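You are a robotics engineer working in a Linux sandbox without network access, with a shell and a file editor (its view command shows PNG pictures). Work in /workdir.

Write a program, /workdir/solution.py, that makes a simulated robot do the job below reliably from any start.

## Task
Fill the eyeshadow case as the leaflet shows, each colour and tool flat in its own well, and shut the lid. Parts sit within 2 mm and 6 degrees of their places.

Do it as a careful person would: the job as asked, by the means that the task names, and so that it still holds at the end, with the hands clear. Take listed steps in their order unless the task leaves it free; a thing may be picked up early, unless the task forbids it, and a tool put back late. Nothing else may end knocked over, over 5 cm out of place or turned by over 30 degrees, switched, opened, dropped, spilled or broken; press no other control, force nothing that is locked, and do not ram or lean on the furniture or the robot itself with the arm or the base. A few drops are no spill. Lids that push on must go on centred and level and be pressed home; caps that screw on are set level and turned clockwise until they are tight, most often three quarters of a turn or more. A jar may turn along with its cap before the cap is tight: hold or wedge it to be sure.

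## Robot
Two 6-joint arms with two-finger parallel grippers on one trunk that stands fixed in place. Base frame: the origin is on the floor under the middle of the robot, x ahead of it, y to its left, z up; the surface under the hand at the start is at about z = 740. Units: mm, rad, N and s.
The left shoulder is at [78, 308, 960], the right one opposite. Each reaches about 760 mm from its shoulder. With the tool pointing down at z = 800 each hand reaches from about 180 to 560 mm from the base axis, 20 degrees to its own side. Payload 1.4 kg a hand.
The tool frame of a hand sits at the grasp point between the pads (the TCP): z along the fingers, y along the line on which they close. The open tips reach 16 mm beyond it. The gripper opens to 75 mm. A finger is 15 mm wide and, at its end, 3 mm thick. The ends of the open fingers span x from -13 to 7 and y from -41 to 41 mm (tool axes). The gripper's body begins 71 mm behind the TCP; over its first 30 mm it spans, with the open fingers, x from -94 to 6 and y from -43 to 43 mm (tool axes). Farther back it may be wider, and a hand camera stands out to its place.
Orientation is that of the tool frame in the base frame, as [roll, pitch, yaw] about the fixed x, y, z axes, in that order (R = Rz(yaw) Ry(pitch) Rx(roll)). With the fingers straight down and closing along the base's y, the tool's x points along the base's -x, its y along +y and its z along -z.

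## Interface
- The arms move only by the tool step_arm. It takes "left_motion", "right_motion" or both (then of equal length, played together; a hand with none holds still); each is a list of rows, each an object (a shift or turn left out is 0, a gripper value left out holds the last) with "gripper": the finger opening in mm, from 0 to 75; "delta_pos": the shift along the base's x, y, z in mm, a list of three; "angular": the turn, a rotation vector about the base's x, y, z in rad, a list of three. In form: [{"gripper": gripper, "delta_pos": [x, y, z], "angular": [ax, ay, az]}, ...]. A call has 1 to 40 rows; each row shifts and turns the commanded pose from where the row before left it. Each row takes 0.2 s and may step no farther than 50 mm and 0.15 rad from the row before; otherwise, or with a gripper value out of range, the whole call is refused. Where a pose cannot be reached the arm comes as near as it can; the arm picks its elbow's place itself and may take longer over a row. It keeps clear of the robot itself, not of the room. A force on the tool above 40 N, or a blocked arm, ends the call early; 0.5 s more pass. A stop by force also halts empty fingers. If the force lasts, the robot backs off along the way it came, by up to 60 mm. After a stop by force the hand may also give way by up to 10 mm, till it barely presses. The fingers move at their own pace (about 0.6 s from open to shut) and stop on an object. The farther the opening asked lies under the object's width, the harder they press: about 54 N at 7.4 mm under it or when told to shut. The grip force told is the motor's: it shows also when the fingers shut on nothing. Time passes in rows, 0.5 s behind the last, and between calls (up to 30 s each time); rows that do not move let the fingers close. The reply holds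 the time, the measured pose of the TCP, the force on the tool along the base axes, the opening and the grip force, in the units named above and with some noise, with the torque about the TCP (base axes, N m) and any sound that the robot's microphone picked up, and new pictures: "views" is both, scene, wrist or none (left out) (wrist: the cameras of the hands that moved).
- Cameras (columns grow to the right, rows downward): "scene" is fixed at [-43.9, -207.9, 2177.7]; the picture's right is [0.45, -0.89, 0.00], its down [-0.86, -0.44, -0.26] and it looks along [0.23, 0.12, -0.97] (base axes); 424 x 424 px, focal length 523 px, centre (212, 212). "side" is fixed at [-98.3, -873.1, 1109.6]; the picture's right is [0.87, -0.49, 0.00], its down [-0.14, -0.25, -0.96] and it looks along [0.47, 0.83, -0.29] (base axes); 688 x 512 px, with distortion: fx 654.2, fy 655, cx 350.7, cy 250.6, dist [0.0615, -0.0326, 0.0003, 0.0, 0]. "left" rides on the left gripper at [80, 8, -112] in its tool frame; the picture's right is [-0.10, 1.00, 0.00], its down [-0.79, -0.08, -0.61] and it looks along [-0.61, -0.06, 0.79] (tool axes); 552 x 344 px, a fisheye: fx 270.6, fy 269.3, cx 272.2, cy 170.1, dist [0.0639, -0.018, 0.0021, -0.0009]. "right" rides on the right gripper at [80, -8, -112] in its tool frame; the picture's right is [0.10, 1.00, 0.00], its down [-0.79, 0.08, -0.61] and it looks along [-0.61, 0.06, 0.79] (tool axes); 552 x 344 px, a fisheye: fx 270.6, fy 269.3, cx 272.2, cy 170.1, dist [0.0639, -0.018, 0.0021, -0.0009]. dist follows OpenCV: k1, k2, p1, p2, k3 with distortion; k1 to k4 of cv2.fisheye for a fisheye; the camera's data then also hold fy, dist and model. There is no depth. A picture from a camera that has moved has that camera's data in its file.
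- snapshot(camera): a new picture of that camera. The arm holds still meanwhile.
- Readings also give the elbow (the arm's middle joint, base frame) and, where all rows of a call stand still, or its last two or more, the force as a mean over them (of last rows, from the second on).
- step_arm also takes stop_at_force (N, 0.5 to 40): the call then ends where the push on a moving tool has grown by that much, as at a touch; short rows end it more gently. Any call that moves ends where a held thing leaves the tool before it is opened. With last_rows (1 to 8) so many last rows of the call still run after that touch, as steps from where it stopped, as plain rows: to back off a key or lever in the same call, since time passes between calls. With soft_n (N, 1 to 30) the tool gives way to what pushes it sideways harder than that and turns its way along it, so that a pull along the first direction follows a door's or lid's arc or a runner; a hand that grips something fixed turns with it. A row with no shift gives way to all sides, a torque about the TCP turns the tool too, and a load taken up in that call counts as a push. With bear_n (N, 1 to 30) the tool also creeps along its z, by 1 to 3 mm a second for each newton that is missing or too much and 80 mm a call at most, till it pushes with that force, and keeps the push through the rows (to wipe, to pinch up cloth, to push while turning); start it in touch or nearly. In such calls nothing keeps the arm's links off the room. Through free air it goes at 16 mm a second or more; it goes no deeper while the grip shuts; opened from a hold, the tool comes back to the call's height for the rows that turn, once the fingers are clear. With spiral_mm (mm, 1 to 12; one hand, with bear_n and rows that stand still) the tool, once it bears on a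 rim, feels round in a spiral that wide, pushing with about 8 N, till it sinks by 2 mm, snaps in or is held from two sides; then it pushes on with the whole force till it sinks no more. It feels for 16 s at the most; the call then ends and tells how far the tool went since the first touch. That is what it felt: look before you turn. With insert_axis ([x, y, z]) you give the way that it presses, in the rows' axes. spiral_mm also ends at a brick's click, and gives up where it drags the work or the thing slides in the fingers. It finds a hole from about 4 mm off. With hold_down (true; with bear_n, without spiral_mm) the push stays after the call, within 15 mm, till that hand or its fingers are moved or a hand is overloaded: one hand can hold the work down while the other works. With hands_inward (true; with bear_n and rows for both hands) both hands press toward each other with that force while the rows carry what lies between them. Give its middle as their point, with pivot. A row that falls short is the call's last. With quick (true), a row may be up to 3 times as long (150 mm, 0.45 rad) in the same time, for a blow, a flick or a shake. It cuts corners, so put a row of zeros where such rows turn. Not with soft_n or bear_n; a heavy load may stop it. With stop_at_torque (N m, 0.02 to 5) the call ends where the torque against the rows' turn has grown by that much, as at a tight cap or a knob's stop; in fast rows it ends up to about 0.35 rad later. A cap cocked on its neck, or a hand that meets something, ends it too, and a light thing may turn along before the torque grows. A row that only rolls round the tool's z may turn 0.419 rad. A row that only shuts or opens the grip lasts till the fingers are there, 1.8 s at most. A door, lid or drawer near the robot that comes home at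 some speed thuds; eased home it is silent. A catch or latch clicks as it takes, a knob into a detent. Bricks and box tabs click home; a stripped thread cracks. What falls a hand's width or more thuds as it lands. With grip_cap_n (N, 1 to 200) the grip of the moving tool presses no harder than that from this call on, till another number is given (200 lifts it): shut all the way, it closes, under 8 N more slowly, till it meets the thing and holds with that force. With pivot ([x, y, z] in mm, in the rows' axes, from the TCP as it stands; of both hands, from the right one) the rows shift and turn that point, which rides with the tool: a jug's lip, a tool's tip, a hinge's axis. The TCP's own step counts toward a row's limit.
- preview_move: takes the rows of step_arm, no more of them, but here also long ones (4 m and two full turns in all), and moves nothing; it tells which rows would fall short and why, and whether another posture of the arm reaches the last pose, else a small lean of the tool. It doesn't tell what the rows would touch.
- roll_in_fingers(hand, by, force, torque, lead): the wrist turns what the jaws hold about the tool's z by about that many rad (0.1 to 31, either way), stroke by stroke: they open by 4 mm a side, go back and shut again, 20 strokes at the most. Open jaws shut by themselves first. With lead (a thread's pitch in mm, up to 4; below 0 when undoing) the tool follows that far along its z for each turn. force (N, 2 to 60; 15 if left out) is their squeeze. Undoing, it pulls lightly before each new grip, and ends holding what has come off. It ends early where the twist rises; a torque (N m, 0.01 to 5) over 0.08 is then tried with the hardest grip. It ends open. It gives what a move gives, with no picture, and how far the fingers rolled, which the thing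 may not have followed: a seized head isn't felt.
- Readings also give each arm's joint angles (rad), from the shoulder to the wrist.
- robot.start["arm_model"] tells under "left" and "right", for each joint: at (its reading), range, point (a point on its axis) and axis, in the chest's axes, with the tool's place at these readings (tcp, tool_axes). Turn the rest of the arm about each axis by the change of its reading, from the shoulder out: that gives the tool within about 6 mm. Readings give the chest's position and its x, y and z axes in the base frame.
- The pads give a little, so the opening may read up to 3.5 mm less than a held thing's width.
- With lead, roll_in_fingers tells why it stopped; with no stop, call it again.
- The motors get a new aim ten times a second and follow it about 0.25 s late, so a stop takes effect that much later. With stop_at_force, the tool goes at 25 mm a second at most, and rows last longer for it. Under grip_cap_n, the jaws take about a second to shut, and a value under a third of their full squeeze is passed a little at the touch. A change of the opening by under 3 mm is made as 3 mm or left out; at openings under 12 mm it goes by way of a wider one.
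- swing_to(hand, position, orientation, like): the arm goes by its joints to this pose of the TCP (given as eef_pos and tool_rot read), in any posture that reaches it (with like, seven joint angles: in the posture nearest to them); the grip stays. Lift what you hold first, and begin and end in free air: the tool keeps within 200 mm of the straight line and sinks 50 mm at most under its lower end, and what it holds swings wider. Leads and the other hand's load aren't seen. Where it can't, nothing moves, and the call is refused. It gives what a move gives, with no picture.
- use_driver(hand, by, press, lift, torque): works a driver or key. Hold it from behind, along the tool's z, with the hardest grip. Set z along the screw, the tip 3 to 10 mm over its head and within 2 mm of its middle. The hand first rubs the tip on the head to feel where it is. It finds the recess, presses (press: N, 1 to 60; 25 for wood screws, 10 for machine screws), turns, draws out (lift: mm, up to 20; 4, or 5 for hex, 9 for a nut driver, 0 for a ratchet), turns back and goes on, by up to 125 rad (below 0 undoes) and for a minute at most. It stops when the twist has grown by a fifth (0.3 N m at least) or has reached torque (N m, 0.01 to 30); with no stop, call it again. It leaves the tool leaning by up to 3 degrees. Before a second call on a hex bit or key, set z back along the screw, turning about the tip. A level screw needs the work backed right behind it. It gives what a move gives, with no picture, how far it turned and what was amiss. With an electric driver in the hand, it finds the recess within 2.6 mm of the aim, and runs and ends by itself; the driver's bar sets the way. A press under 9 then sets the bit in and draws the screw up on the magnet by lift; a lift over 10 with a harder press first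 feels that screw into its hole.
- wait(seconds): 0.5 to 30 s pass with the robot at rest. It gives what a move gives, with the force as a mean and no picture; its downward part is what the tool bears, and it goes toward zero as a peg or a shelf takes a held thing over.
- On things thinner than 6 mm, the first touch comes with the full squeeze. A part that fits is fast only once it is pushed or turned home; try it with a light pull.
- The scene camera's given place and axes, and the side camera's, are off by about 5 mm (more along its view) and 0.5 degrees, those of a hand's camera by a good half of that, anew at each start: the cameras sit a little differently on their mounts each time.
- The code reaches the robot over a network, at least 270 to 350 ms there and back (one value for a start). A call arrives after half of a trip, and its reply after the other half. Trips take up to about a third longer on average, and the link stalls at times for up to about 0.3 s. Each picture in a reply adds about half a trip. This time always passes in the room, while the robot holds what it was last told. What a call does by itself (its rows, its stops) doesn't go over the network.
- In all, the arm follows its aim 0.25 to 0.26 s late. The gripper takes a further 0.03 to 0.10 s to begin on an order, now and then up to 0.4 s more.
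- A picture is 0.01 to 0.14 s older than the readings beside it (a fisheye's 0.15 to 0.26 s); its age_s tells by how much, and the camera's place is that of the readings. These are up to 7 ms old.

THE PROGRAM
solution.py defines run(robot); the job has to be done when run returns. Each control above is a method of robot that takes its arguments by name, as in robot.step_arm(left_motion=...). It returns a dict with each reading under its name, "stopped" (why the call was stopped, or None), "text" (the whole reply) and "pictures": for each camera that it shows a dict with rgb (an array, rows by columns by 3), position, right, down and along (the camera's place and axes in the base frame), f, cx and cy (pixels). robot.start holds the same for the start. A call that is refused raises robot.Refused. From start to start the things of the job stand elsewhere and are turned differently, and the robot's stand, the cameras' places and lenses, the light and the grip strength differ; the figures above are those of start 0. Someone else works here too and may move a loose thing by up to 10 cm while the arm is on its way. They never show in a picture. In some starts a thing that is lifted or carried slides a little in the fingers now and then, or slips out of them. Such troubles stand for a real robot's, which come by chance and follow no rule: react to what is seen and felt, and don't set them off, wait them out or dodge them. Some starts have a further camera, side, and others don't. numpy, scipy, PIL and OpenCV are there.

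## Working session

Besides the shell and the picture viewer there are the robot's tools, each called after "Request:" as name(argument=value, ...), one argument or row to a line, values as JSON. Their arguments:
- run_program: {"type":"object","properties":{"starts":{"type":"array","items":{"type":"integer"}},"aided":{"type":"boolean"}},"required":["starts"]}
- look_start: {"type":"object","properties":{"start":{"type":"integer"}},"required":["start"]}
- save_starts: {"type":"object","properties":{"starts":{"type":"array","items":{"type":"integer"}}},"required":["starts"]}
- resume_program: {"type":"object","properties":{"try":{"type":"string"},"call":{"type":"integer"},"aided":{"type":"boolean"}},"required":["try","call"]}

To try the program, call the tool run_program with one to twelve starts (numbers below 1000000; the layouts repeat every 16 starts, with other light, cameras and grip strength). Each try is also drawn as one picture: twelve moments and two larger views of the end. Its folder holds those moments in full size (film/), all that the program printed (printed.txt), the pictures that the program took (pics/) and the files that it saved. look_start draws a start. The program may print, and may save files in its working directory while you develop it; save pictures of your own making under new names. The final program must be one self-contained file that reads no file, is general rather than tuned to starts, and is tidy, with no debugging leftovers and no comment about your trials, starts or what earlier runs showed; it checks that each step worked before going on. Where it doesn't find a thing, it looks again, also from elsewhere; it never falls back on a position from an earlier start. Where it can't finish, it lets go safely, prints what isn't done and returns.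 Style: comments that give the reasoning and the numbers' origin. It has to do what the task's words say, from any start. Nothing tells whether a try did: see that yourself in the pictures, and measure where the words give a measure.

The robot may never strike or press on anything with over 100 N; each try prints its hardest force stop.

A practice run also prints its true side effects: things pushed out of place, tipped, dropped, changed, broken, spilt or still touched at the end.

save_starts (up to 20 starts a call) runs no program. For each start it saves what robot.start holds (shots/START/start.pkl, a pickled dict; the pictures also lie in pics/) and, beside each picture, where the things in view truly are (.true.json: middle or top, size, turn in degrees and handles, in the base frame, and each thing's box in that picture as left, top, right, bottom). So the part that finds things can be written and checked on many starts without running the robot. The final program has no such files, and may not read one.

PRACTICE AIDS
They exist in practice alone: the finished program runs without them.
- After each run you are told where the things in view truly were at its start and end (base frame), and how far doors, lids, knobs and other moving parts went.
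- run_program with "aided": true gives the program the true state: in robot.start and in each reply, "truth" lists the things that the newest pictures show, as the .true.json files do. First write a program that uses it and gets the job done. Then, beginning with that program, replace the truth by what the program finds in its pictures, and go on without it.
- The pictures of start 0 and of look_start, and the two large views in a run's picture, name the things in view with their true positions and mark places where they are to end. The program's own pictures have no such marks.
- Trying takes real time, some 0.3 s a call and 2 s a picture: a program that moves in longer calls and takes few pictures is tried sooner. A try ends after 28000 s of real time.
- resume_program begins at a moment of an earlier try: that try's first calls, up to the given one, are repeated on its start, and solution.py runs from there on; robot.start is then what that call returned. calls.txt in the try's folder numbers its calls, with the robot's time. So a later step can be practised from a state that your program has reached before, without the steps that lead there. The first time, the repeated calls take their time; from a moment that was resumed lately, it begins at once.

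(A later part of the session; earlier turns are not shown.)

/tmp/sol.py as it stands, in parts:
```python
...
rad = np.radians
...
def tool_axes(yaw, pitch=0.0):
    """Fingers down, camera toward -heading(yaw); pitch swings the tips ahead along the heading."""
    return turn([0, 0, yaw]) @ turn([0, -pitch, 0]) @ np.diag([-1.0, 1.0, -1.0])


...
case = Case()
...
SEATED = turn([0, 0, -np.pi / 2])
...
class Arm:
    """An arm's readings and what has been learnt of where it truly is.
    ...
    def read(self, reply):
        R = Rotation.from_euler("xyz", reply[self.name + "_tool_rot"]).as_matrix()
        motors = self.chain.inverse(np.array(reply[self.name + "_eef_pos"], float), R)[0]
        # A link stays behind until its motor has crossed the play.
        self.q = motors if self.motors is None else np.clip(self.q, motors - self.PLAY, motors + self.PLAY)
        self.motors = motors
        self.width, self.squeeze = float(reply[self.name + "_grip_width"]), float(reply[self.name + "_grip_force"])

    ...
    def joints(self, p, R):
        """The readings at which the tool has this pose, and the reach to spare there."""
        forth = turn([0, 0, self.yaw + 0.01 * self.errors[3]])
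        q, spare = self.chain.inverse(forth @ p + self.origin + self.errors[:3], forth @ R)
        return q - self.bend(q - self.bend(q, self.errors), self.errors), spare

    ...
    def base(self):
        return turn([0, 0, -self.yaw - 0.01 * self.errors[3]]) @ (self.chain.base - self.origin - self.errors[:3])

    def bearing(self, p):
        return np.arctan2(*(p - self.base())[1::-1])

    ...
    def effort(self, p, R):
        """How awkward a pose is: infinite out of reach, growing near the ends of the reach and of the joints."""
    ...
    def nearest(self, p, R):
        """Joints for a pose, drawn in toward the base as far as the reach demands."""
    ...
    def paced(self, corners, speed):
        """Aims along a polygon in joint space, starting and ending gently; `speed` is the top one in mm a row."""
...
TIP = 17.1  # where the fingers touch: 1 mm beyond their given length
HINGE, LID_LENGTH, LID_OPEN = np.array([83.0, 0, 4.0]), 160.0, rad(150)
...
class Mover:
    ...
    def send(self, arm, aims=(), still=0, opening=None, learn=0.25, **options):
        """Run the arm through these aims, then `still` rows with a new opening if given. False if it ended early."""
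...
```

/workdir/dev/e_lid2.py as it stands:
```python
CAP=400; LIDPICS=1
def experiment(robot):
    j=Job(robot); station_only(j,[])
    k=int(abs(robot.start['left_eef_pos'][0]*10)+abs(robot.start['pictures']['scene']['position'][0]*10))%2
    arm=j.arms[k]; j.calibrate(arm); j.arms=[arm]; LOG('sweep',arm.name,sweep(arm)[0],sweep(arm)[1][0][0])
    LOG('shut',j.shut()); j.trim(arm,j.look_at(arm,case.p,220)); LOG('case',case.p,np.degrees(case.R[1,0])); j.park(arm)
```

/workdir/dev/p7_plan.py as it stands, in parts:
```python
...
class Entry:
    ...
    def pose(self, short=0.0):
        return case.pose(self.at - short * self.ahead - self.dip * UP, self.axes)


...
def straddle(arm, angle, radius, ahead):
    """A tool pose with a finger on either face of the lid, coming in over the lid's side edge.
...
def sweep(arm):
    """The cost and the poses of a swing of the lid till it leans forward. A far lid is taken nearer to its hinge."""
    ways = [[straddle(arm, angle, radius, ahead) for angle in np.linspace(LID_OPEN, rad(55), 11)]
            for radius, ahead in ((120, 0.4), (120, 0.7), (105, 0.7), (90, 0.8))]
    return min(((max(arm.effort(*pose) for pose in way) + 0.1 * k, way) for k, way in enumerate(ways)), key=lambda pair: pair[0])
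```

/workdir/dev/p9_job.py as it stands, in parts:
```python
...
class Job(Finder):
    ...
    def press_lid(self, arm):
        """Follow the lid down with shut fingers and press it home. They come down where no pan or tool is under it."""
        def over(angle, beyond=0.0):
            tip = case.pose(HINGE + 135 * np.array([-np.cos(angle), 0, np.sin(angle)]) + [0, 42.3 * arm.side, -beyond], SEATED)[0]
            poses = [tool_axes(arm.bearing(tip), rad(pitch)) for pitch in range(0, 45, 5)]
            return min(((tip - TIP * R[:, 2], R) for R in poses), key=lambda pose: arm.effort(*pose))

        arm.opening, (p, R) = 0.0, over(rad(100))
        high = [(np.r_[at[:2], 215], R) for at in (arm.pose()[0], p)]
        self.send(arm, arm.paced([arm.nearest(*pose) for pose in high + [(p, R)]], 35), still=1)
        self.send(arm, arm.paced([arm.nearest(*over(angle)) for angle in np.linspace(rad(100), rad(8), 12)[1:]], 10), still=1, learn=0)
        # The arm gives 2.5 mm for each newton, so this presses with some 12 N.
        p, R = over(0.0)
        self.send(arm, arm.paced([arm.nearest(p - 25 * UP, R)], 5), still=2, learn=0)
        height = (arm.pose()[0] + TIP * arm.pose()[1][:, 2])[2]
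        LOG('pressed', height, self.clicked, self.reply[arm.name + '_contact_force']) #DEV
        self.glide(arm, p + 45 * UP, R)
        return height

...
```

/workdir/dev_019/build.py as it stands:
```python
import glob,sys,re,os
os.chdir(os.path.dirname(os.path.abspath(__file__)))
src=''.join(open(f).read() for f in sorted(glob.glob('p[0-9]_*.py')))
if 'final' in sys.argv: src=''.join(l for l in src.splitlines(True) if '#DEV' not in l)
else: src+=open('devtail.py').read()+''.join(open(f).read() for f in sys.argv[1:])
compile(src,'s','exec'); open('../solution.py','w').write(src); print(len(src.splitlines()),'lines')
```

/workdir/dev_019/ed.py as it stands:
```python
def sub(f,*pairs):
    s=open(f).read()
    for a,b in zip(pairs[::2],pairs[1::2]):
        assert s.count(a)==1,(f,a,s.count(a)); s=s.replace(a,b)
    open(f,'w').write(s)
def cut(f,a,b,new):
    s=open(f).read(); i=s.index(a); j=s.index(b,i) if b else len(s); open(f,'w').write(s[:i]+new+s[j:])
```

View /workdir/v/a.png

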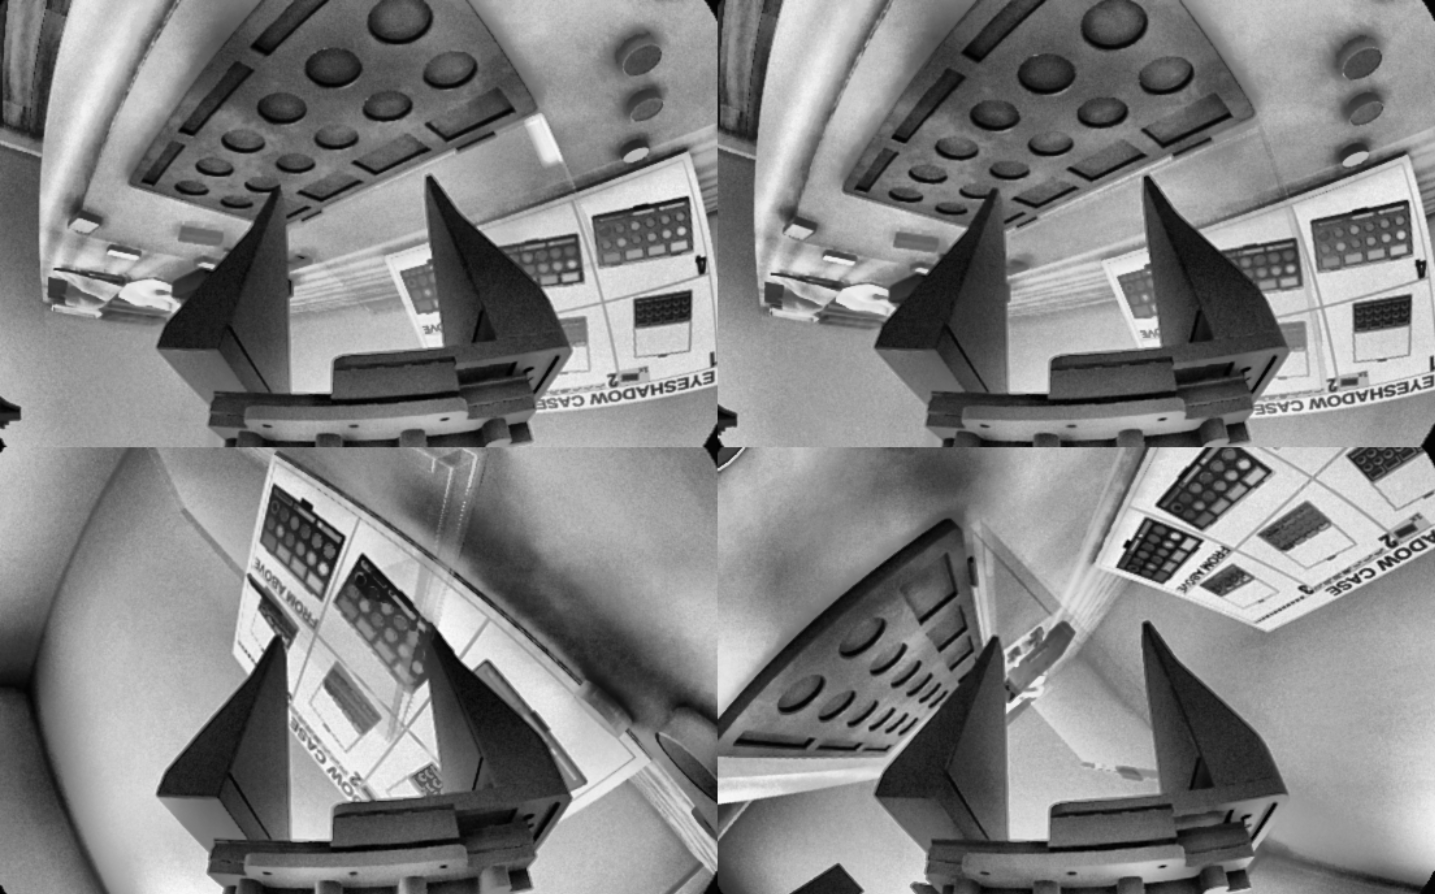

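```bash
cd /workdir; for d in runs/020_start*; do echo == $d; grep -v "note\|calibrated\|trim" $d/log.txt | cut -c1-170 | head -22; done 2>/dev/null | head -120; tail -30 runs/020_start$(ls runs | grep 020_ | head -1 | sed 's/.*start//')/solution.py
```

```text
== runs/020_start0
0 0 layout 0
32 109 sweep 70 130 [ 1.65  1.63 -5.81] cmd [ 0.03 -0.03 -0.22] lag [  4. -21.  12.   3.  11.  -2.] F [ 2. -0. -2.] [ 12.  43. 101. -22.  44.  -2.]
33 112 sweep 70 110 [ 3.85  0.9  -3.44] cmd [ 0.03  0.06 -0.12] lag [  5. -22.  21.  -2.  13.  -7.] F [ 3.  0. -2.] [ 15.  32. 111. -17.  47. -23.]
34 114 sweep 70 90 [ 1.97  0.57 -2.92] cmd [ 0.04  0.04 -0.09] lag [  4. -15.   6.   8.  11.  -3.] F [ 2.  0. -1.] [ 17.  22. 122. -15.  49. -41.]
35 117 sweep 70 75 [ 2.24  0.02 -1.4 ] cmd [ 0.11 -0.04 -0.09] lag [  2. -12.   9.   1.   6.  -6.] F [ 1. -0. -0.] [ 20.  16. 129. -15.  52. -52.]
36 119 sweep 70 60 [ 0.15  0.73 -4.5 ] cmd [ 0.11 -0.06 -0.04] lag [  2. -15.   9. -11.   4.  -5.] F [ 3. -0. -1.] [ 22.  12. 137. -16.  54. -61.]
37 122 sweep 70 45 [ 0.25  2.04 -3.  ] cmd [ 0.11 -0.02 -0.01] lag [  9. -10.   5.  -8.  13.  -2.] F [ 2.  0. -1.] [ 24.  11. 144. -20.  55. -69.]
38 124 sweep 70 30 [ 1.42 -0.37  2.86] cmd [ 0.08 -0.06 -0.03] lag [ 5.  5.  2.  1. 14. -7.] F [0. 1. 2.] [ 27.  13. 148. -27.  58. -76.]
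42 137 sweep 0 130 [  2.61   7.11 -12.51] cmd [ 0.01 -0.03 -0.17] lag [ 11. -26.   4.   2.  -3.  -5.] F [ 3.  0. -3.] [ 20.  47.  96. -23.  52.   3.]
45 141 sweep 0 110 [  6.28  10.31 -11.53] cmd [ 0.09  0.02 -0.22] lag [ 16. -24.   4.   2. -16.  -6.] F [ 4.  0. -1.] [ 23.  36. 105. -19.  56. -17.]
48 146 sweep 0 90 [10.94 11.6  -6.99] cmd [ 0.08 -0.02 -0.11] lag [ 21. -22.  15.  -6. -23.  -5.] F [ 5.  1. -2.] [ 26.  27. 115. -17.  59. -34.]
51 150 sweep 0 75 [11.75 12.39 -2.61] cmd [ 0.03  0.01 -0.12] lag [ 21.  -9.   5.   5. -36.  -4.] F [ 3.  1. -0.] [ 29.  21. 123. -18.  62. -44.]
54 154 sweep 0 60 [16.26 12.96  3.61] cmd [ 0.1   0.01 -0.08] lag [ 25.  -0.  12.   3. -44.  -9.] F [2. 4. 1.] [ 31.  17. 130. -20.  65. -53.]
57 158 sweep 0 45 [24.62 14.3  13.98] cmd [ 0.05 -0.01 -0.04] lag [ 36.  16.  15.  17. -55.  -5.] F [1. 5. 4.] [ 34.  16. 136. -24.  68. -60.]
60 162 sweep 0 30 [8.78 0.96 5.16] cmd [ 0.08 -0.04 -0.03] lag [  6.   1.   9.  14. -17.  -7.] F [0. 1. 0.] [ 38.  20. 140. -29.  68. -67.]
63 167 TEXT (heard: click)
64 167 range ((-148.00 173.00) (-88.00 118.00) (2.00 175.00) (-88.00 88.00) (2.00 178.00) (-118.00 118.00))
64 167 END cpu 38.08
== runs/020_start11
0 0 layout 11
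32 100 sweep 70 130 [ 0.56 -3.22 -6.74] cmd [-0.02 -0.05  0.23] lag [  6. -21.   5.  12.  12.  -7.] F [ 4.  0. -2.] [  3.  49.  88. -10.  39.  -6.]
33 103 sweep 70 110 [ 2.03 -2.36 -6.03] cmd [-0.09 -0.08  0.08] lag [  5. -23.  13.   3.  10.  -4.] F [ 3.  0. -2.] [  5.  38.  99.  -6.  41. -28.]
34 105 sweep 70 90 [ 1.   -1.42 -5.05] cmd [-0.04 -0.05  0.08] lag [  5. -20.   8.   4.  10. -13.] F [ 3. -1. -1.] [  6.  28. 111.  -4.  43. -47.]
35 108 sweep 70 75 [ 0.26 -0.59 -3.64] cmd [-0.11 -0.1   0.09] lag [  3. -16.   9.  -3.  12. -11.] F [ 3. -0. -2.] [  7.  21. 120.  -4.  45. -59.]
36 110 sweep 70 60 [-0.53 -1.51 -4.08] cmd [-0.02 -0.11  0.05] lag [  2. -13.   7.  -9.   3. -11.] F [ 3. -0. -1.] [  8.  17. 128.  -5.  46. -70.]
37 113 sweep 70 45 [-0.35 -1.15 -2.61] cmd [-0.06 -0.11  0.02] lag [  2. -10.   9. -14.   5.  -6.] F [ 3. -2. -1.] [  9.  15. 135.  -8.  48. -79.]
38 115 sweep 70 30 [ 2.08 -1.17  5.16] cmd [-0.06 -0.16  0.  ] lag [ 7. 11.  3. -4. 13. -4.] F [ 0. -1.  2.] [ 11.  16. 141. -15.  49. -88.]
42 129 sweep 0 130 [  0.76  -6.85 -13.36] cmd [-0.01 -0.06  0.2 ] lag [  9. -27.   4.  -1.  -4.  -6.] F [ 2.  0. -2.] [ 11.  51.  86. -15.  47.   1.]
45 133 sweep 0 110 [  3.56 -10.28 -10.5 ] cmd [-0.02 -0.07  0.11] lag [ 15. -22.   6.  -6. -12. -11.] F [ 4. -1. -3.] [ 13.  40.  97. -11.  49. -20.]
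48 137 sweep 0 90 [  7.69 -12.46  -7.21] cmd [-0.03 -0.15  0.06] lag [ 19. -20.  14.  -9. -24.  -6.] F [ 4. -1. -1.] [ 15.  30. 109. -10.  52. -39.]
51 142 sweep 0 75 [ 10.78 -13.68  -3.18] cmd [-0.04 -0.12  0.13] lag [ 22. -14.  11.   4. -29.  -5.] F [ 5. -3.  0.] [ 17.  24. 118. -11.  54. -50.]
54 146 sweep 0 60 [ 16.35 -14.2    3.16] cmd [-0.09 -0.18  0.05] lag [ 25.  -8.  16.  18. -40. -10.] F [ 3. -4.  1.] [ 18.  19. 125. -14.  57. -59.]
57 150 sweep 0 45 [ 24.41 -15.96  14.21] cmd [-0.06 -0.17  0.08] lag [ 33.  10.  18.  38. -51. -10.] F [ 2. -6.  3.] [ 20.  17. 132. -19.  59. -68.]
60 154 sweep 0 30 [ 35.53 -19.4   31.37] cmd [-0.02 -0.13  0.04] lag [ 47.  46.  16.  58. -63.  -5.] F [-3. -9.  8.] [ 21.  18. 137. -26.  62. -75.]
63 159 TEXT (heard: click)
64 159 range ((-148.00 173.00) (-88.00 118.00) (2.00 175.00) (-88.00 88.00) (2.00 178.00) (-118.00 118.00))
64 159 END cpu 30.02
== runs/020_start84
0 0 layout 4
32 120 sweep 70 130 [ 1.5   1.92 -5.25] cmd [-0.03 -0.04  0.09] lag [  5. -24.   6.  17.   9.  -9.] F [ 2. -1. -2.] [  0.  33. 117. -21.  37. -12.]
33 123 sweep 70 110 [ 0.31 -0.04 -3.6 ] cmd [-0.05 -0.07  0.16] lag [  1. -16.  -0.  17.   6. -17.] F [ 3.  0. -2.] [  2.  21. 126. -13.  40. -34.]
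34 126 sweep 70 90 [ 3.22  1.02 -1.4 ] cmd [-0.04 -0.12  0.19] lag [  4. -17.   6.  16.   7.  -9.] F [ 3. -0. -1.] [  3.  10. 136.  -8.  42. -53.]
35 128 sweep 70 75 [ 1.37  0.66 -0.86] cmd [-0.02 -0.09  0.13] lag [  5. -12.   4.   9.  10. -10.] F [ 2. -1. -1.] [  4.   3. 143.  -5.  43. -65.]
36 131 sweep 70 60 [-0.57  0.47 -0.67] cmd [-0.02 -0.08  0.14] lag [ 4. -6.  3. -5.  8. -7.] F [ 3.  1. -1.] [  5.  -3. 150.  -3.  44. -76.]
37 133 sweep 70 45 [-0.43  0.79 -0.81] cmd [ 0.01 -0.09  0.2 ] lag [ 5. -7.  5. -8.  8. -6.] F [ 2. -0. -0.] [  6.  -5. 157.  -6.  46. -86.]
38 136 sweep 70 30 [1.98 0.19 2.68] cmd [-0.08 -0.18  0.22] lag [ 8.  2.  8. -9. 13. -3.] F [1. 1. 2.] [  8.  -2. 163. -15.  48. -93.]
42 149 sweep 0 130 [ 1.28  6.01 -9.64] cmd [-0.08 -0.09  0.1 ] lag [ 11. -25.   3.   4.  -2.  -7.] F [ 4.  0. -2.] [ 10.  35. 117. -28.  46.  -3.]
45 153 sweep 0 110 [ 4.68  8.37 -8.38] cmd [-0.02 -0.09  0.12] lag [ 12. -21.   3.   4. -22.  -6.] F [ 2.  1. -3.] [ 13.  23. 126. -21.  50. -24.]
48 158 sweep 0 90 [ 8.01  9.3  -4.37] cmd [-0.06 -0.07  0.09] lag [ 15. -16.   3.  16. -32. -10.] F [ 3.  2. -2.] [ 16.  12. 135. -18.  54. -41.]
51 162 sweep 0 75 [10.1  11.15 -1.01] cmd [-0.08 -0.14  0.1 ] lag [ 21.  -8.   4.  13. -34.  -9.] F [ 4.  1. -1.] [ 18.   5. 142. -17.  56. -52.]
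54 166 sweep 0 60 [16.53 11.94  4.59] cmd [-0.03 -0.12  0.16] lag [ 24.  -3.  10.  27. -51.  -8.] F [2. 5. 1.] [ 20.   0. 149. -19.  59. -61.]
57 170 sweep 0 45 [18.06  9.48  9.97] cmd [-0.02 -0.13  0.19] lag [ 20.  12.  15.  18. -53.  -4.] F [0. 4. 3.] [ 23.  -2. 155. -22.  61. -68.]
60 174 TEXT (stopped in row 5 (left hand): the force on the tool passed its limit at 40 N (the readings are from after the stop); the commanded pose is now the measured o
60 174 STOPPED stopped in row 5 (left hand): the force on the tool passed its limit at 40 N (the readings are from after the stop); the commanded pose is now the measured
60 174 sweep 0 30 [20.22  9.15 20.98] cmd [19.94  8.58 21.05] lag [ 0. -0. -0.  1. -0.  0.] F [-1.  0. -1.] [ 25.   0. 159. -26.  62. -72.]
63 178 TEXT (heard: click)
64 178 range ((-148.00 173.00) (-88.00 118.00) (2.00 175.00) (-88.00 88.00) (2.00 178.00) (-118.00 118.00))
64 178 END cpu 48.05
== runs/020_start93
0 0 layout 13
32 98 sweep 70 130 [ 1.15  2.34 -7.07] cmd [-0.03 -0.01  0.14] lag [  4. -19.  -0.  21.   7. -13.] F [ 4. -2. -1.] [ 17.  56.  77. -12.  50.   0.]
33 101 sweep 70 110 [ 2.87  2.1  -7.02] cmd [-0.02 -0.06  0.13] lag [  4. -22.   6.  15.   4.  -5.] F [ 5. -1. -1.] [ 19.  44.  89.  -9.  52. -21.]
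34 103 sweep 70 90 [ 3.49  0.07 -4.26] cmd [-0.01  0.03  0.09] lag [  2. -20.  11.  13.   3. -11.] F [ 3. -2. -0.] [ 22.  35. 101.  -9.  55. -38.]
35 106 sweep 70 75 [ 0.4   1.58 -7.26] cmd [-0.08 -0.02  0.14] lag [  2. -19.   6.  -3.   2.  -8.] F [ 2. -0.  0.] [ 24.  29. 111.  -9.  57. -49.]
36 108 sweep 70 60 [-0.62  2.62 -5.89] cmd [-0.1   0.01  0.13] lag [  5. -13.   5. -11.   6. -10.] F [ 3. -1. -1.] [ 26.  25. 119. -11.  58. -58.]
37 110 sweep 70 45 [-0.27  1.28 -5.4 ] cmd [-0.07 -0.05  0.13] lag [  3. -15.  12. -17.   6. -10.] F [ 2. -1. -1.] [ 28.  23. 125. -14.  60. -66.]
38 113 sweep 70 30 [2.51 0.46 6.71] cmd [-0.06  0.01  0.08] lag [  6.  15.   7. -12.  10. -12.] F [1. 0. 2.] [ 31.  24. 130. -20.  62. -74.]
42 126 sweep 0 130 [  2.22   6.65 -16.78] cmd [-0.05 -0.05  0.17] lag [  8. -33.  12.  -6.  -4.  -5.] F [ 4.  0. -2.] [24. 62. 66. -8. 57.  4.]
45 130 sweep 0 110 [  5.64  10.55 -14.59] cmd [-0.02 -0.07  0.18] lag [ 14. -26.   4.  -3. -18. -10.] F [ 4. -1. -2.] [ 26.  50.  80.  -7.  60. -16.]
48 134 sweep 0 90 [10.15 12.92 -9.81] cmd [-0.08 -0.05  0.08] lag [ 19. -22.  11.  -5. -27.  -8.] F [3. 0. 0.] [ 29.  40.  92.  -7.  63. -33.]
51 139 sweep 0 75 [11.49 14.   -4.81] cmd [-0.1  -0.02  0.08] lag [ 21. -11.   4.   2. -33. -12.] F [4. 2. 1.] [ 32.  34. 102.  -9.  66. -43.]
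54 143 sweep 0 60 [17.29 14.44  1.94] cmd [-0.06 -0.01  0.12] lag [ 28.  -6.  13.   5. -36.  -9.] F [3. 3. 2.] [ 34.  31. 109. -12.  68. -52.]
57 147 sweep 0 45 [26.89 15.4  13.96] cmd [-0.04  0.03  0.08] lag [ 36.   8.  17.  29. -53. -13.] F [3. 4. 2.] [ 36.  29. 115. -16.  70. -60.]
60 151 sweep 0 30 [11.1  -0.44 16.48] cmd [-0.01  0.01  0.1 ] lag [  4.  22.   4.  28. -22.  -8.] F [-0.  1.  2.] [ 40.  30. 120. -21.  71. -67.]
61 152 not still [-2.71  0.61 -7.27]
64 157 TEXT (heard: click)
65 157 range ((-148.00 173.00) (-88.00 118.00) (2.00 175.00) (-88.00 88.00) (2.00 178.00) (-118.00 118.00))
65 157 END cpu 26.66
        best=min(best,(np.abs(np.array(st['left_eef_pos'])-robot.start['left_eef_pos']).sum()+np.abs(np.array(st['right_eef_pos'])-robot.start['right_eef_pos']).sum(),s))
    return best[1]
def station_only(j,hands,survey=False):
    for arm in j.arms: j.park(arm)
    p,yaw,leaflet,score=find_station(j.robot.snapshot(camera="scene")["pictures"]["scene"])
    for arm in j.arms: arm.origin,arm.yaw=p,yaw
    j.room=Room(leaflet,[arm.base() for arm in j.arms])
    for k in hands: j.calibrate(j.arms[k])

CAP=400
def experiment(robot):
    w=which(robot); LOG('layout',w); k=int(w in (11,10))
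    j=Job(robot); station_only(j,[k]); arm=j.arms[k]
    def pic():
        try: robot.snapshot(camera="side")
        except Exception: robot.snapshot(camera="scene")
    out=case.R[:,1]*arm.side
    for shift in (70,0):
        def at(a):
            p,R=straddle(arm,rad(a),120,.4); return p+shift*out,R
        p,R=at(150)
        j.travel(arm,p-45*R[:,2]+20*out,R,STRADDLE); j.glide(arm,p,R)
        A=[150,130,110,90,75,60,45,30]
        for a0,a1 in zip(A,A[1:]):
            j.send(arm,arm.paced([arm.nearest(*at(a)) for a in np.linspace(a0,a1,3)[1:]],12),still=2,learn=0)
            LOG('sweep',shift,a1,arm.pose()[0]-at(a1)[0],'cmd',arm.pose(arm.aim)[0]-at(a1)[0],'lag',((arm.aim-arm.motors)*1e3).round(),'F',_S[arm.name+'F'],np.degrees(arm.q).round())
            if not shift: j.look(arm); pic()
        p,R=arm.pose()
        j.glide(arm,p+50*out+20*UP,R,10)
    pic(); LOG('range',np.degrees(arm.chain.range).round().tolist())
```

```bash
cd /workdir/dev; cat > /tmp/a.py <<'E'
from lib import *
for run,h in (('022_start10','left'),('022_start74','right'),('022_start21','left')):
  rec=pickle.load(open(f'../runs/{run}/rec.pkl','rb'))
  a=Arm(h,rec['start']); a.origin,a.yaw=rec['origin'],rec['yaw']; a.errors=rec['learnt'][h]
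  print(run,a.base())
  for ang,r in ((100,135),(115,135),(115,148)):
    tip=HINGE+r*np.array([-np.cos(rad(ang)),0,np.sin(rad(ang))])+[0,42.3*a.side,0]
    o=[]
    for pitch in range(20,75,10):
        R=tool_axes(a.bearing(tip),rad(pitch)); p=tip-TIP*R[:,2]
        o.append('%d: %4.0f %4.0f %4.1f'%(pitch,a.joints(p,R)[1],a.joints(np.r_[p[:2],215],R)[1],a.effort(p,R)))
    print(ang,r,' | '.join(o))
E
python3 -c "exec(open('/tmp/a.py').read())"
```

```text
022_start10 [-449.99  414.48  160.26]
100 135 20: -117 -138  inf | 30:  -71  -93  inf | 40:  -26  -49  inf | 50:   17   -5  3.7 | 60:   56   36  3.0 | 70:   89   72  4.1
115 135 20: -140 -164  inf | 30:  -95 -119  inf | 40:  -50  -75  inf | 50:   -7  -31  inf | 60:   31    9  3.3 | 70:   62   45  4.1
115 148 20: -148 -168  inf | 30: -103 -124  inf | 40:  -58  -79  inf | 50:  -15  -35  inf | 60:   24    5  3.9 | 70:   56   41  4.1
022_start74 [-430.4  -192.77  161.56]
100 135 20:  -11  -36  inf | 30:   35    8  0.8 | 40:   80   52  1.4 | 50:  124   97  2.1 | 60:  165  139  3.0 | 70:  199  177  4.1
115 135 20:  -37  -65  inf | 30:    8  -21  4.0 | 40:   53   24  1.4 | 50:   97   68  2.1 | 60:  136  110  3.0 | 70:  169  147  4.1
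115 148 20:  -46  -70  inf | 30:   -1  -26  inf | 40:   44   19  1.4 | 50:   88   63  2.1 | 60:  128  105  3.0 | 70:  162  142  4.1
022_start21 [-437.72  358.38  158.86]
100 135 20:  -79 -102  inf | 30:  -34  -58  inf | 40:   12  -13  3.9 | 50:   55   31  2.1 | 60:   95   72  3.0 | 70:  128  109  4.1
115 135 20: -103 -129  inf | 30:  -58  -84  inf | 40:  -13  -39  inf | 50:   30    4  2.4 | 60:   69   45  3.0 | 70:  101   82  4.1
115 148 20: -112 -133  inf | 30:  -66  -89  inf | 40:  -21  -44  inf | 50:   22   -0  3.1 | 60:   61   41  3.0 | 70:   94   77  4.1
```

```bash
cd /workdir/dev; cat > /tmp/e.py <<'E'
from ed import *
cut('p9_job.py','        def over(angle, beyond=0.0):','        # The arm gives 2.5 mm for each newton','''        def over(angle, lift=0.0):
            # While the lid is high, a slanting hand only clears its edge if the tips are near that edge.
            radial = (135 + 12 * np.sin(angle)) * np.array([-np.cos(angle), 0, np.sin(angle)])
            tip = case.pose(HINGE + radial + [0, 42.3 * arm.side, lift], SEATED)[0]
            poses = [tool_axes(arm.bearing(tip), rad(pitch)) for pitch in range(65, -1, -5)]
            return min(((tip - TIP * R[:, 2], R) for R in poses), key=lambda pose: arm.effort(*pose))

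        arm.opening, behind = 0.0, rad(104)
        p, R = over(behind, 55)
        self.send(arm, arm.paced([arm.nearest(np.r_[arm.pose()[0][:2], p[2]], R), arm.nearest(p, R), arm.nearest(*over(behind))], 35), still=1)
        self.send(arm, arm.paced([arm.nearest(*over(angle)) for angle in np.linspace(behind, rad(8), 12)[1:]], 10), still=1, learn=0)
''')
sub('p7_plan.py','''    ways = [[straddle(arm, angle, radius, ahead) for angle in np.linspace(LID_OPEN, rad(55), 11)]
            for radius, ahead in ((120, 0.4), (120, 0.7), (105, 0.7), (90, 0.8))]''','''    ways = [[straddle(arm, angle, radius, ahead) for angle in np.linspace(LID_OPEN, rad(end), 11)]
            for radius, ahead, end in ((120, 0.4, 54), (120, 0.7, 52), (105, 0.7, 48))]''')
# clearing away must not end the turn of the thing that is wanted
E
python3 -c "exec(open('/tmp/e.py').read())"; python3 build.py e_lid2.py
```

```text
2361 lines
```

Request:
run_program(
  starts=[10,26,21,4,13],
  aided=true,
)

```text
start 10: the program ran to its end; ended at 156 s after 47 calls; force stops 0; side effects: none; picture: runs/023_start10/film.png
truly, at the start (base frame, mm): white eyeshadow pan middle [374.0, 237.0, 751.0], turned 88.0 degrees; yellow eyeshadow pan middle [691.0, 83.0, 756.0], turned -31.0 degrees; orange eyeshadow pan middle [370.0, 61.0, 753.0], turned -93.0 degrees; red eyeshadow pan middle [533.0, 239.0, 751.0], turned 92.0 degrees; pink eyeshadow pan middle [370.0, 189.0, 754.0], turned -90.0 degrees; purple eyeshadow pan middle [746.0, 201.0, 745.0], turned -125.0 degrees; green eyeshadow pan middle [510.0, 124.0, 756.0], turned -103.0 degrees; teal eyeshadow pan middle [562.0, 95.0, 756.0], turned 41.0 degrees; blue eyeshadow pan middle [460.0, 114.0, 756.0], turned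 95.0 degrees; grey eyeshadow pan middle [620.0, 95.0, 756.0], turned -91.0 degrees; brown eyeshadow pan middle [453.0, 241.0, 750.0], turned 104.0 degrees; black eyeshadow pan middle [353.0, 111.0, 744.0], turned 82.0 degrees; deep pearl pan middle [464.0, -513.0, 744.0], turned 0.0 degrees; deep champagne pan middle [580.0, -432.0, 756.0], turned 168.0 degrees; deep rose pan middle [389.0, -381.0, 756.0], turned -101.0 degrees; deep bronze pan middle [517.0, -329.0, 756.0], turned 16.0 degrees
truly, at the end (base frame, mm): white eyeshadow pan middle [374.0, 237.0, 751.0], turned 89.0 degrees; yellow eyeshadow pan middle [691.0, 83.0, 756.0], turned -31.0 degrees; orange eyeshadow pan middle [370.0, 61.0, 753.0], turned -93.0 degrees; red eyeshadow pan middle [533.0, 239.0, 751.0], turned 92.0 degrees; pink eyeshadow pan middle [370.0, 189.0, 754.0], turned -90.0 degrees; purple eyeshadow pan middle [746.0, 201.0, 745.0], turned -125.0 degrees; green eyeshadow pan middle [510.0, 124.0, 756.0], turned -103.0 degrees; teal eyeshadow pan middle [562.0, 95.0, 756.0], turned 41.0 degrees; blue eyeshadow pan middle [460.0, 114.0, 756.0], turned 95.0 degrees; grey eyeshadow pan middle [620.0, 95.0, 756.0], turned -91.0 degrees; brown eyeshadow pan middle [453.0, 241.0, 750.0], turned 104.0 degrees; black eyeshadow pan middle [353.0, 111.0, 744.0], turned 82.0 degrees; deep pearl pan middle [464.0, -513.0, 744.0], turned 0.0 degrees; deep champagne pan middle [580.0, -432.0, 756.0], turned 168.0 degrees; deep rose pan middle [389.0, -381.0, 756.0], turned -101.0 degrees; deep bronze pan middle [517.0, -329.0, 756.0], turned 16.0 degrees

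start 26: the program ran to its end; ended at 158 s after 46 calls; force stops 0; side effects: none; picture: runs/023_start26/film.png
truly, at the start (base frame, mm): white eyeshadow pan middle [374.0, 237.0, 751.0], turned 88.0 degrees; yellow eyeshadow pan middle [691.0, 83.0, 756.0], turned -31.0 degrees; orange eyeshadow pan middle [370.0, 61.0, 753.0], turned -93.0 degrees; red eyeshadow pan middle [533.0, 239.0, 751.0], turned 92.0 degrees; pink eyeshadow pan middle [370.0, 189.0, 754.0], turned -90.0 degrees; purple eyeshadow pan middle [746.0, 201.0, 745.0], turned -125.0 degrees; green eyeshadow pan middle [510.0, 124.0, 756.0], turned -103.0 degrees; teal eyeshadow pan middle [562.0, 95.0, 756.0], turned 41.0 degrees; blue eyeshadow pan middle [460.0, 114.0, 756.0], turned 95.0 degrees; grey eyeshadow pan middle [620.0, 95.0, 756.0], turned -91.0 degrees; brown eyeshadow pan middle [453.0, 241.0, 750.0], turned 104.0 degrees; black eyeshadow pan middle [353.0, 111.0, 744.0], turned 82.0 degrees; deep pearl pan middle [464.0, -513.0, 744.0], turned 0.0 degrees; deep champagne pan middle [580.0, -432.0, 756.0], turned 168.0 degrees; deep rose pan middle [389.0, -381.0, 756.0], turned -101.0 degrees; deep bronze pan middle [517.0, -329.0, 756.0], turned 16.0 degrees
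truly, at the end (base frame, mm): white eyeshadow pan middle [374.0, 237.0, 751.0], turned 89.0 degrees; yellow eyeshadow pan middle [691.0, 83.0, 756.0], turned -31.0 degrees; orange eyeshadow pan middle [370.0, 61.0, 753.0], turned -93.0 degrees; red eyeshadow pan middle [533.0, 239.0, 751.0], turned 92.0 degrees; pink eyeshadow pan middle [370.0, 189.0, 754.0], turned -90.0 degrees; purple eyeshadow pan middle [746.0, 201.0, 745.0], turned -125.0 degrees; green eyeshadow pan middle [510.0, 124.0, 756.0], turned -103.0 degrees; teal eyeshadow pan middle [562.0, 95.0, 756.0], turned 41.0 degrees; blue eyeshadow pan middle [460.0, 114.0, 756.0], turned 95.0 degrees; grey eyeshadow pan middle [620.0, 95.0, 756.0], turned -91.0 degrees; brown eyeshadow pan middle [453.0, 241.0, 750.0], turned 104.0 degrees; black eyeshadow pan middle [353.0, 111.0, 744.0], turned 82.0 degrees; deep pearl pan middle [464.0, -513.0, 744.0], turned 0.0 degrees; deep champagne pan middle [580.0, -432.0, 756.0], turned 168.0 degrees; deep rose pan middle [389.0, -381.0, 756.0], turned -102.0 degrees; deep bronze pan middle [517.0, -329.0, 756.0], turned 16.0 degrees

start 21: the program ran to its end; ended at 143 s after 47 calls; force stops 0; side effects: none; picture: runs/023_start21/film.png
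truly, at the start (base frame, mm): white eyeshadow pan middle [571.0, 154.0, 756.0], turned -175.0 degrees; yellow eyeshadow pan middle [655.0, 252.0, 756.0], turned 148.0 degrees; orange eyeshadow pan middle [601.0, 286.0, 752.0], turned -72.0 degrees; red eyeshadow pan middle [531.0, 206.0, 756.0], turned 126.0 degrees; pink eyeshadow pan middle [524.0, 257.0, 756.0], turned -170.0 degrees; purple eyeshadow pan middle [639.0, 165.0, 756.0], turned 141.0 degrees; green eyeshadow pan middle [558.0, 107.0, 756.0], turned 72.0 degrees; teal eyeshadow pan middle [425.0, 244.0, 756.0], turned 3.0 degrees; blue eyeshadow pan middle [370.0, 151.0, 751.0], turned -4.0 degrees; grey eyeshadow pan middle [601.0, 229.0, 756.0], turned -30.0 degrees; brown eyeshadow pan middle [458.0, 196.0, 756.0], turned 146.0 degrees; black eyeshadow pan middle [375.0, 241.0, 753.0], turned -95.0 degrees; deep pearl pan middle [406.0, -356.0, 756.0], turned -61.0 degrees; deep champagne pan middle [524.0, -378.0, 756.0], turned -123.0 degrees; deep rose pan middle [411.0, -298.0, 756.0], turned 0.0 degrees; deep bronze pan middle [372.0, -99.0, 753.0], turned -62.0 degrees
truly, at the end (base frame, mm): white eyeshadow pan middle [571.0, 154.0, 756.0], turned -174.0 degrees; yellow eyeshadow pan middle [655.0, 252.0, 756.0], turned 148.0 degrees; orange eyeshadow pan middle [601.0, 286.0, 752.0], turned -72.0 degrees; red eyeshadow pan middle [531.0, 206.0, 756.0], turned 126.0 degrees; pink eyeshadow pan middle [524.0, 257.0, 756.0], turned -170.0 degrees; purple eyeshadow pan middle [639.0, 165.0, 756.0], turned 141.0 degrees; green eyeshadow pan middle [558.0, 107.0, 756.0], turned 72.0 degrees; teal eyeshadow pan middle [425.0, 244.0, 756.0], turned 3.0 degrees; blue eyeshadow pan middle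 [370.0, 151.0, 751.0], turned -5.0 degrees; grey eyeshadow pan middle [601.0, 229.0, 756.0], turned -30.0 degrees; brown eyeshadow pan middle [458.0, 196.0, 756.0], turned 146.0 degrees; black eyeshadow pan middle [375.0, 241.0, 753.0], turned -95.0 degrees; deep pearl pan middle [406.0, -356.0, 756.0], turned -61.0 degrees; deep champagne pan middle [524.0, -378.0, 756.0], turned -123.0 degrees; deep rose pan middle [411.0, -298.0, 756.0], turned 0.0 degrees; deep bronze pan middle [372.0, -99.0, 753.0], turned -62.0 degrees

start 4: the program ran to its end; ended at 167 s after 47 calls; force stops 0; side effects: none; picture: runs/023_start4/film.png
truly, at the start (base frame, mm): white eyeshadow pan middle [240.0, 226.0, 756.0], turned -120.0 degrees; yellow eyeshadow pan middle [543.0, 291.0, 756.0], turned -30.0 degrees; orange eyeshadow pan middle [309.0, 252.0, 756.0], turned -35.0 degrees; red eyeshadow pan middle [373.0, 315.0, 756.0], turned -110.0 degrees; pink eyeshadow pan middle [225.0, 152.0, 753.0], turned -86.0 degrees; purple eyeshadow pan middle [463.0, 238.0, 756.0], turned -54.0 degrees; green eyeshadow pan middle [225.0, 308.0, 753.0], turned 50.0 degrees; teal eyeshadow pan middle [325.0, 328.0, 756.0], turned 115.0 degrees; blue eyeshadow pan middle [372.0, 268.0, 756.0], turned -117.0 degrees; grey eyeshadow pan middle [598.0, 264.0, 745.0], turned -164.0 degrees; brown eyeshadow pan middle [352.0, 167.0, 756.0], turned 14.0 degrees; black eyeshadow pan middle [367.0, 215.0, 756.0], turned 46.0 degrees; deep pearl pan middle [236.0, -343.0, 756.0], turned 69.0 degrees; deep champagne pan middle [287.0, -334.0, 756.0], turned -96.0 degrees; deep rose pan middle [403.0, -358.0, 753.0], turned 12.0 degrees; deep bronze pan middle [385.0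, -207.0, 756.0], turned -96.0 degrees
truly, at the end (base frame, mm): white eyeshadow pan middle [240.0, 226.0, 756.0], turned -120.0 degrees; yellow eyeshadow pan middle [543.0, 291.0, 756.0], turned -30.0 degrees; orange eyeshadow pan middle [309.0, 252.0, 756.0], turned -35.0 degrees; red eyeshadow pan middle [373.0, 315.0, 756.0], turned -110.0 degrees; pink eyeshadow pan middle [225.0, 152.0, 753.0], turned -85.0 degrees; purple eyeshadow pan middle [463.0, 238.0, 756.0], turned -54.0 degrees; green eyeshadow pan middle [225.0, 308.0, 753.0], turned 50.0 degrees; teal eyeshadow pan middle [325.0, 328.0, 756.0], turned 115.0 degrees; blue eyeshadow pan middle [372.0, 268.0, 756.0], turned -117.0 degrees; grey eyeshadow pan middle [598.0, 264.0, 745.0], turned -164.0 degrees; brown eyeshadow pan middle [352.0, 167.0, 756.0], turned 14.0 degrees; black eyeshadow pan middle [367.0, 215.0, 756.0], turned 46.0 degrees; deep pearl pan middle [236.0, -343.0, 756.0], turned 69.0 degrees; deep champagne pan middle [287.0, -334.0, 756.0], turned -96.0 degrees; deep rose pan middle [403.0, -358.0, 753.0], turned 12.0 degrees; deep bronze pan middle [385.0, -207.0, 756.0], turned -96.0 degrees

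start 13: the program ran to its end; ended at 150 s after 46 calls; force stops 0; side effects: none; picture: runs/023_start13/film.png
truly, at the start (base frame, mm): white eyeshadow pan middle [459.0, 24.0, 756.0], turned -85.0 degrees; yellow eyeshadow pan middle [627.0, 141.0, 756.0], turned -108.0 degrees; orange eyeshadow pan middle [346.0, 148.0, 756.0], turned -131.0 degrees; red eyeshadow pan middle [493.0, 151.0, 756.0], turned 13.0 degrees; pink eyeshadow pan middle [402.0, 85.0, 756.0], turned -147.0 degrees; purple eyeshadow pan middle [621.0, 27.0, 756.0], turned 82.0 degrees; green eyeshadow pan middle [518.0, 76.0, 756.0], turned 112.0 degrees; teal eyeshadow pan middle [402.0, 155.0, 756.0], turned -52.0 degrees; blue eyeshadow pan middle [549.0, 188.0, 751.0], turned -178.0 degrees; grey eyeshadow pan middle [722.0, 95.0, 745.0], turned 52.0 degrees; brown eyeshadow pan middle [407.0, 38.0, 756.0], turned -89.0 degrees; black eyeshadow pan middle [347.0, 65.0, 756.0], turned -102.0 degrees; deep pearl pan middle [427.0, -441.0, 756.0], turned -161.0 degrees; deep champagne pan middle [389.0, -504.0, 755.0], turned 168.0 degrees; deep rose pan middle [331.0, -437.0, 756.0], turned 2.0 degrees; deep bronze pan middle [469.0, -339.0, 756.0], turned -135.0 degrees
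truly, at the end (base frame, mm): white eyeshadow pan middle [459.0, 24.0, 756.0], turned -85.0 degrees; yellow eyeshadow pan middle [627.0, 141.0, 756.0], turned -108.0 degrees; orange eyeshadow pan middle [346.0, 148.0, 756.0], turned -131.0 degrees; red eyeshadow pan middle [493.0, 151.0, 756.0], turned 13.0 degrees; pink eyeshadow pan middle [402.0, 85.0, 756.0], turned -147.0 degrees; purple eyeshadow pan middle [621.0, 27.0, 756.0], turned 82.0 degrees; green eyeshadow pan middle [518.0, 76.0, 756.0], turned 112.0 degrees; teal eyeshadow pan middle [402.0, 155.0, 756.0], turned -52.0 degrees; blue eyeshadow pan middle [549.0, 189.0, 751.0], turned -178.0 degrees; grey eyeshadow pan middle [722.0, 95.0, 745.0], turned 52.0 degrees; brown eyeshadow pan middle [407.0, 38.0, 756.0], turned -89.0 degrees; black eyeshadow pan middle [347.0, 65.0, 756.0], turned -102.0 degrees; deep pearl pan middle [427.0, -441.0, 756.0], turned -161.0 degrees; deep champagne pan middle [389.0, -504.0, 755.0], turned 168.0 degrees; deep rose pan middle [331.0, -437.0, 756.0], turned 2.0 degrees; deep bronze pan middle [469.0, -339.0, 756.0], turned -135.0 degrees
```

```bash
cd /workdir; for s in 10 26 21 4 13; do echo == $s; grep -h "sweep\|straddles\|swept\|pressed\|shut\|case \|TEXT" runs/023_start$s/log.txt | cut -c1-200; done
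```

```text
== 10
29 97 sweep left 5.47 [179.4  110.41  54.07]
34 113 straddles [-0.17  0.79  0.82] (-5.50 2.10 2.10)
36 121 swept [16.6  17.66  4.65] (1.30 2.40 0.80)
41 139 TEXT (heard: click)
42 143 pressed 12.25 True (-5.60 5.40 9.90)
43 146 shut True
46 150 case [ 0.2  -0.18  0.  ] 0.19
== 26
28 100 sweep right 4.69 [ 192.39 -110.41   61.57]
33 117 straddles [ 2.2  -1.22  4.59] (-5.40 0.40 2.00)
35 124 swept [  9.34 -15.72   2.72] (2.60 -2.90 -0.50)
40 143 TEXT (heard: click)
41 146 pressed 9.88 True (0.70 -0.50 13.00)
42 149 shut True
45 154 case [4.11 1.22 0.  ] 0.95
== 21
29 87 sweep left 4.72 [192.39 110.41  61.57]
34 102 straddles [ 0.07 -0.61  3.38] (-5.10 1.00 1.70)
36 109 swept [18.03 17.26  5.69] (2.00 4.10 0.60)
41 127 TEXT (heard: click)
42 131 pressed 11.88 True (-4.90 4.90 9.50)
43 134 shut True
46 138 case [0.67 0.21 0.  ] 0.25
== 4
29 106 sweep left 4.29 [189.11 113.58  62.54]
34 125 straddles [-0.09 -0.23  1.07] (-2.50 -0.20 1.50)
36 132 swept [18.15 12.49  7.38] (2.30 6.00 2.00)
41 151 TEXT (heard: click)
42 155 pressed 8.48 True (0.20 1.50 14.50)
43 158 shut True
46 162 case [ 3.1  -1.27  0.  ] -1.13
== 13
28 92 sweep right 4.27 [ 189.11 -113.58   62.54]
33 110 straddles [-1.46  0.72 -0.06] (0.00 -1.00 1.00)
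35 117 swept [ 5.38 -4.4  -0.91] (1.80 -0.90 -1.40)
40 135 TEXT (heard: click)
41 139 pressed 8.67 True (0.00 -1.20 14.60)
42 142 shut True
45 146 case [4.48 1.94 0.  ] 1.29
```

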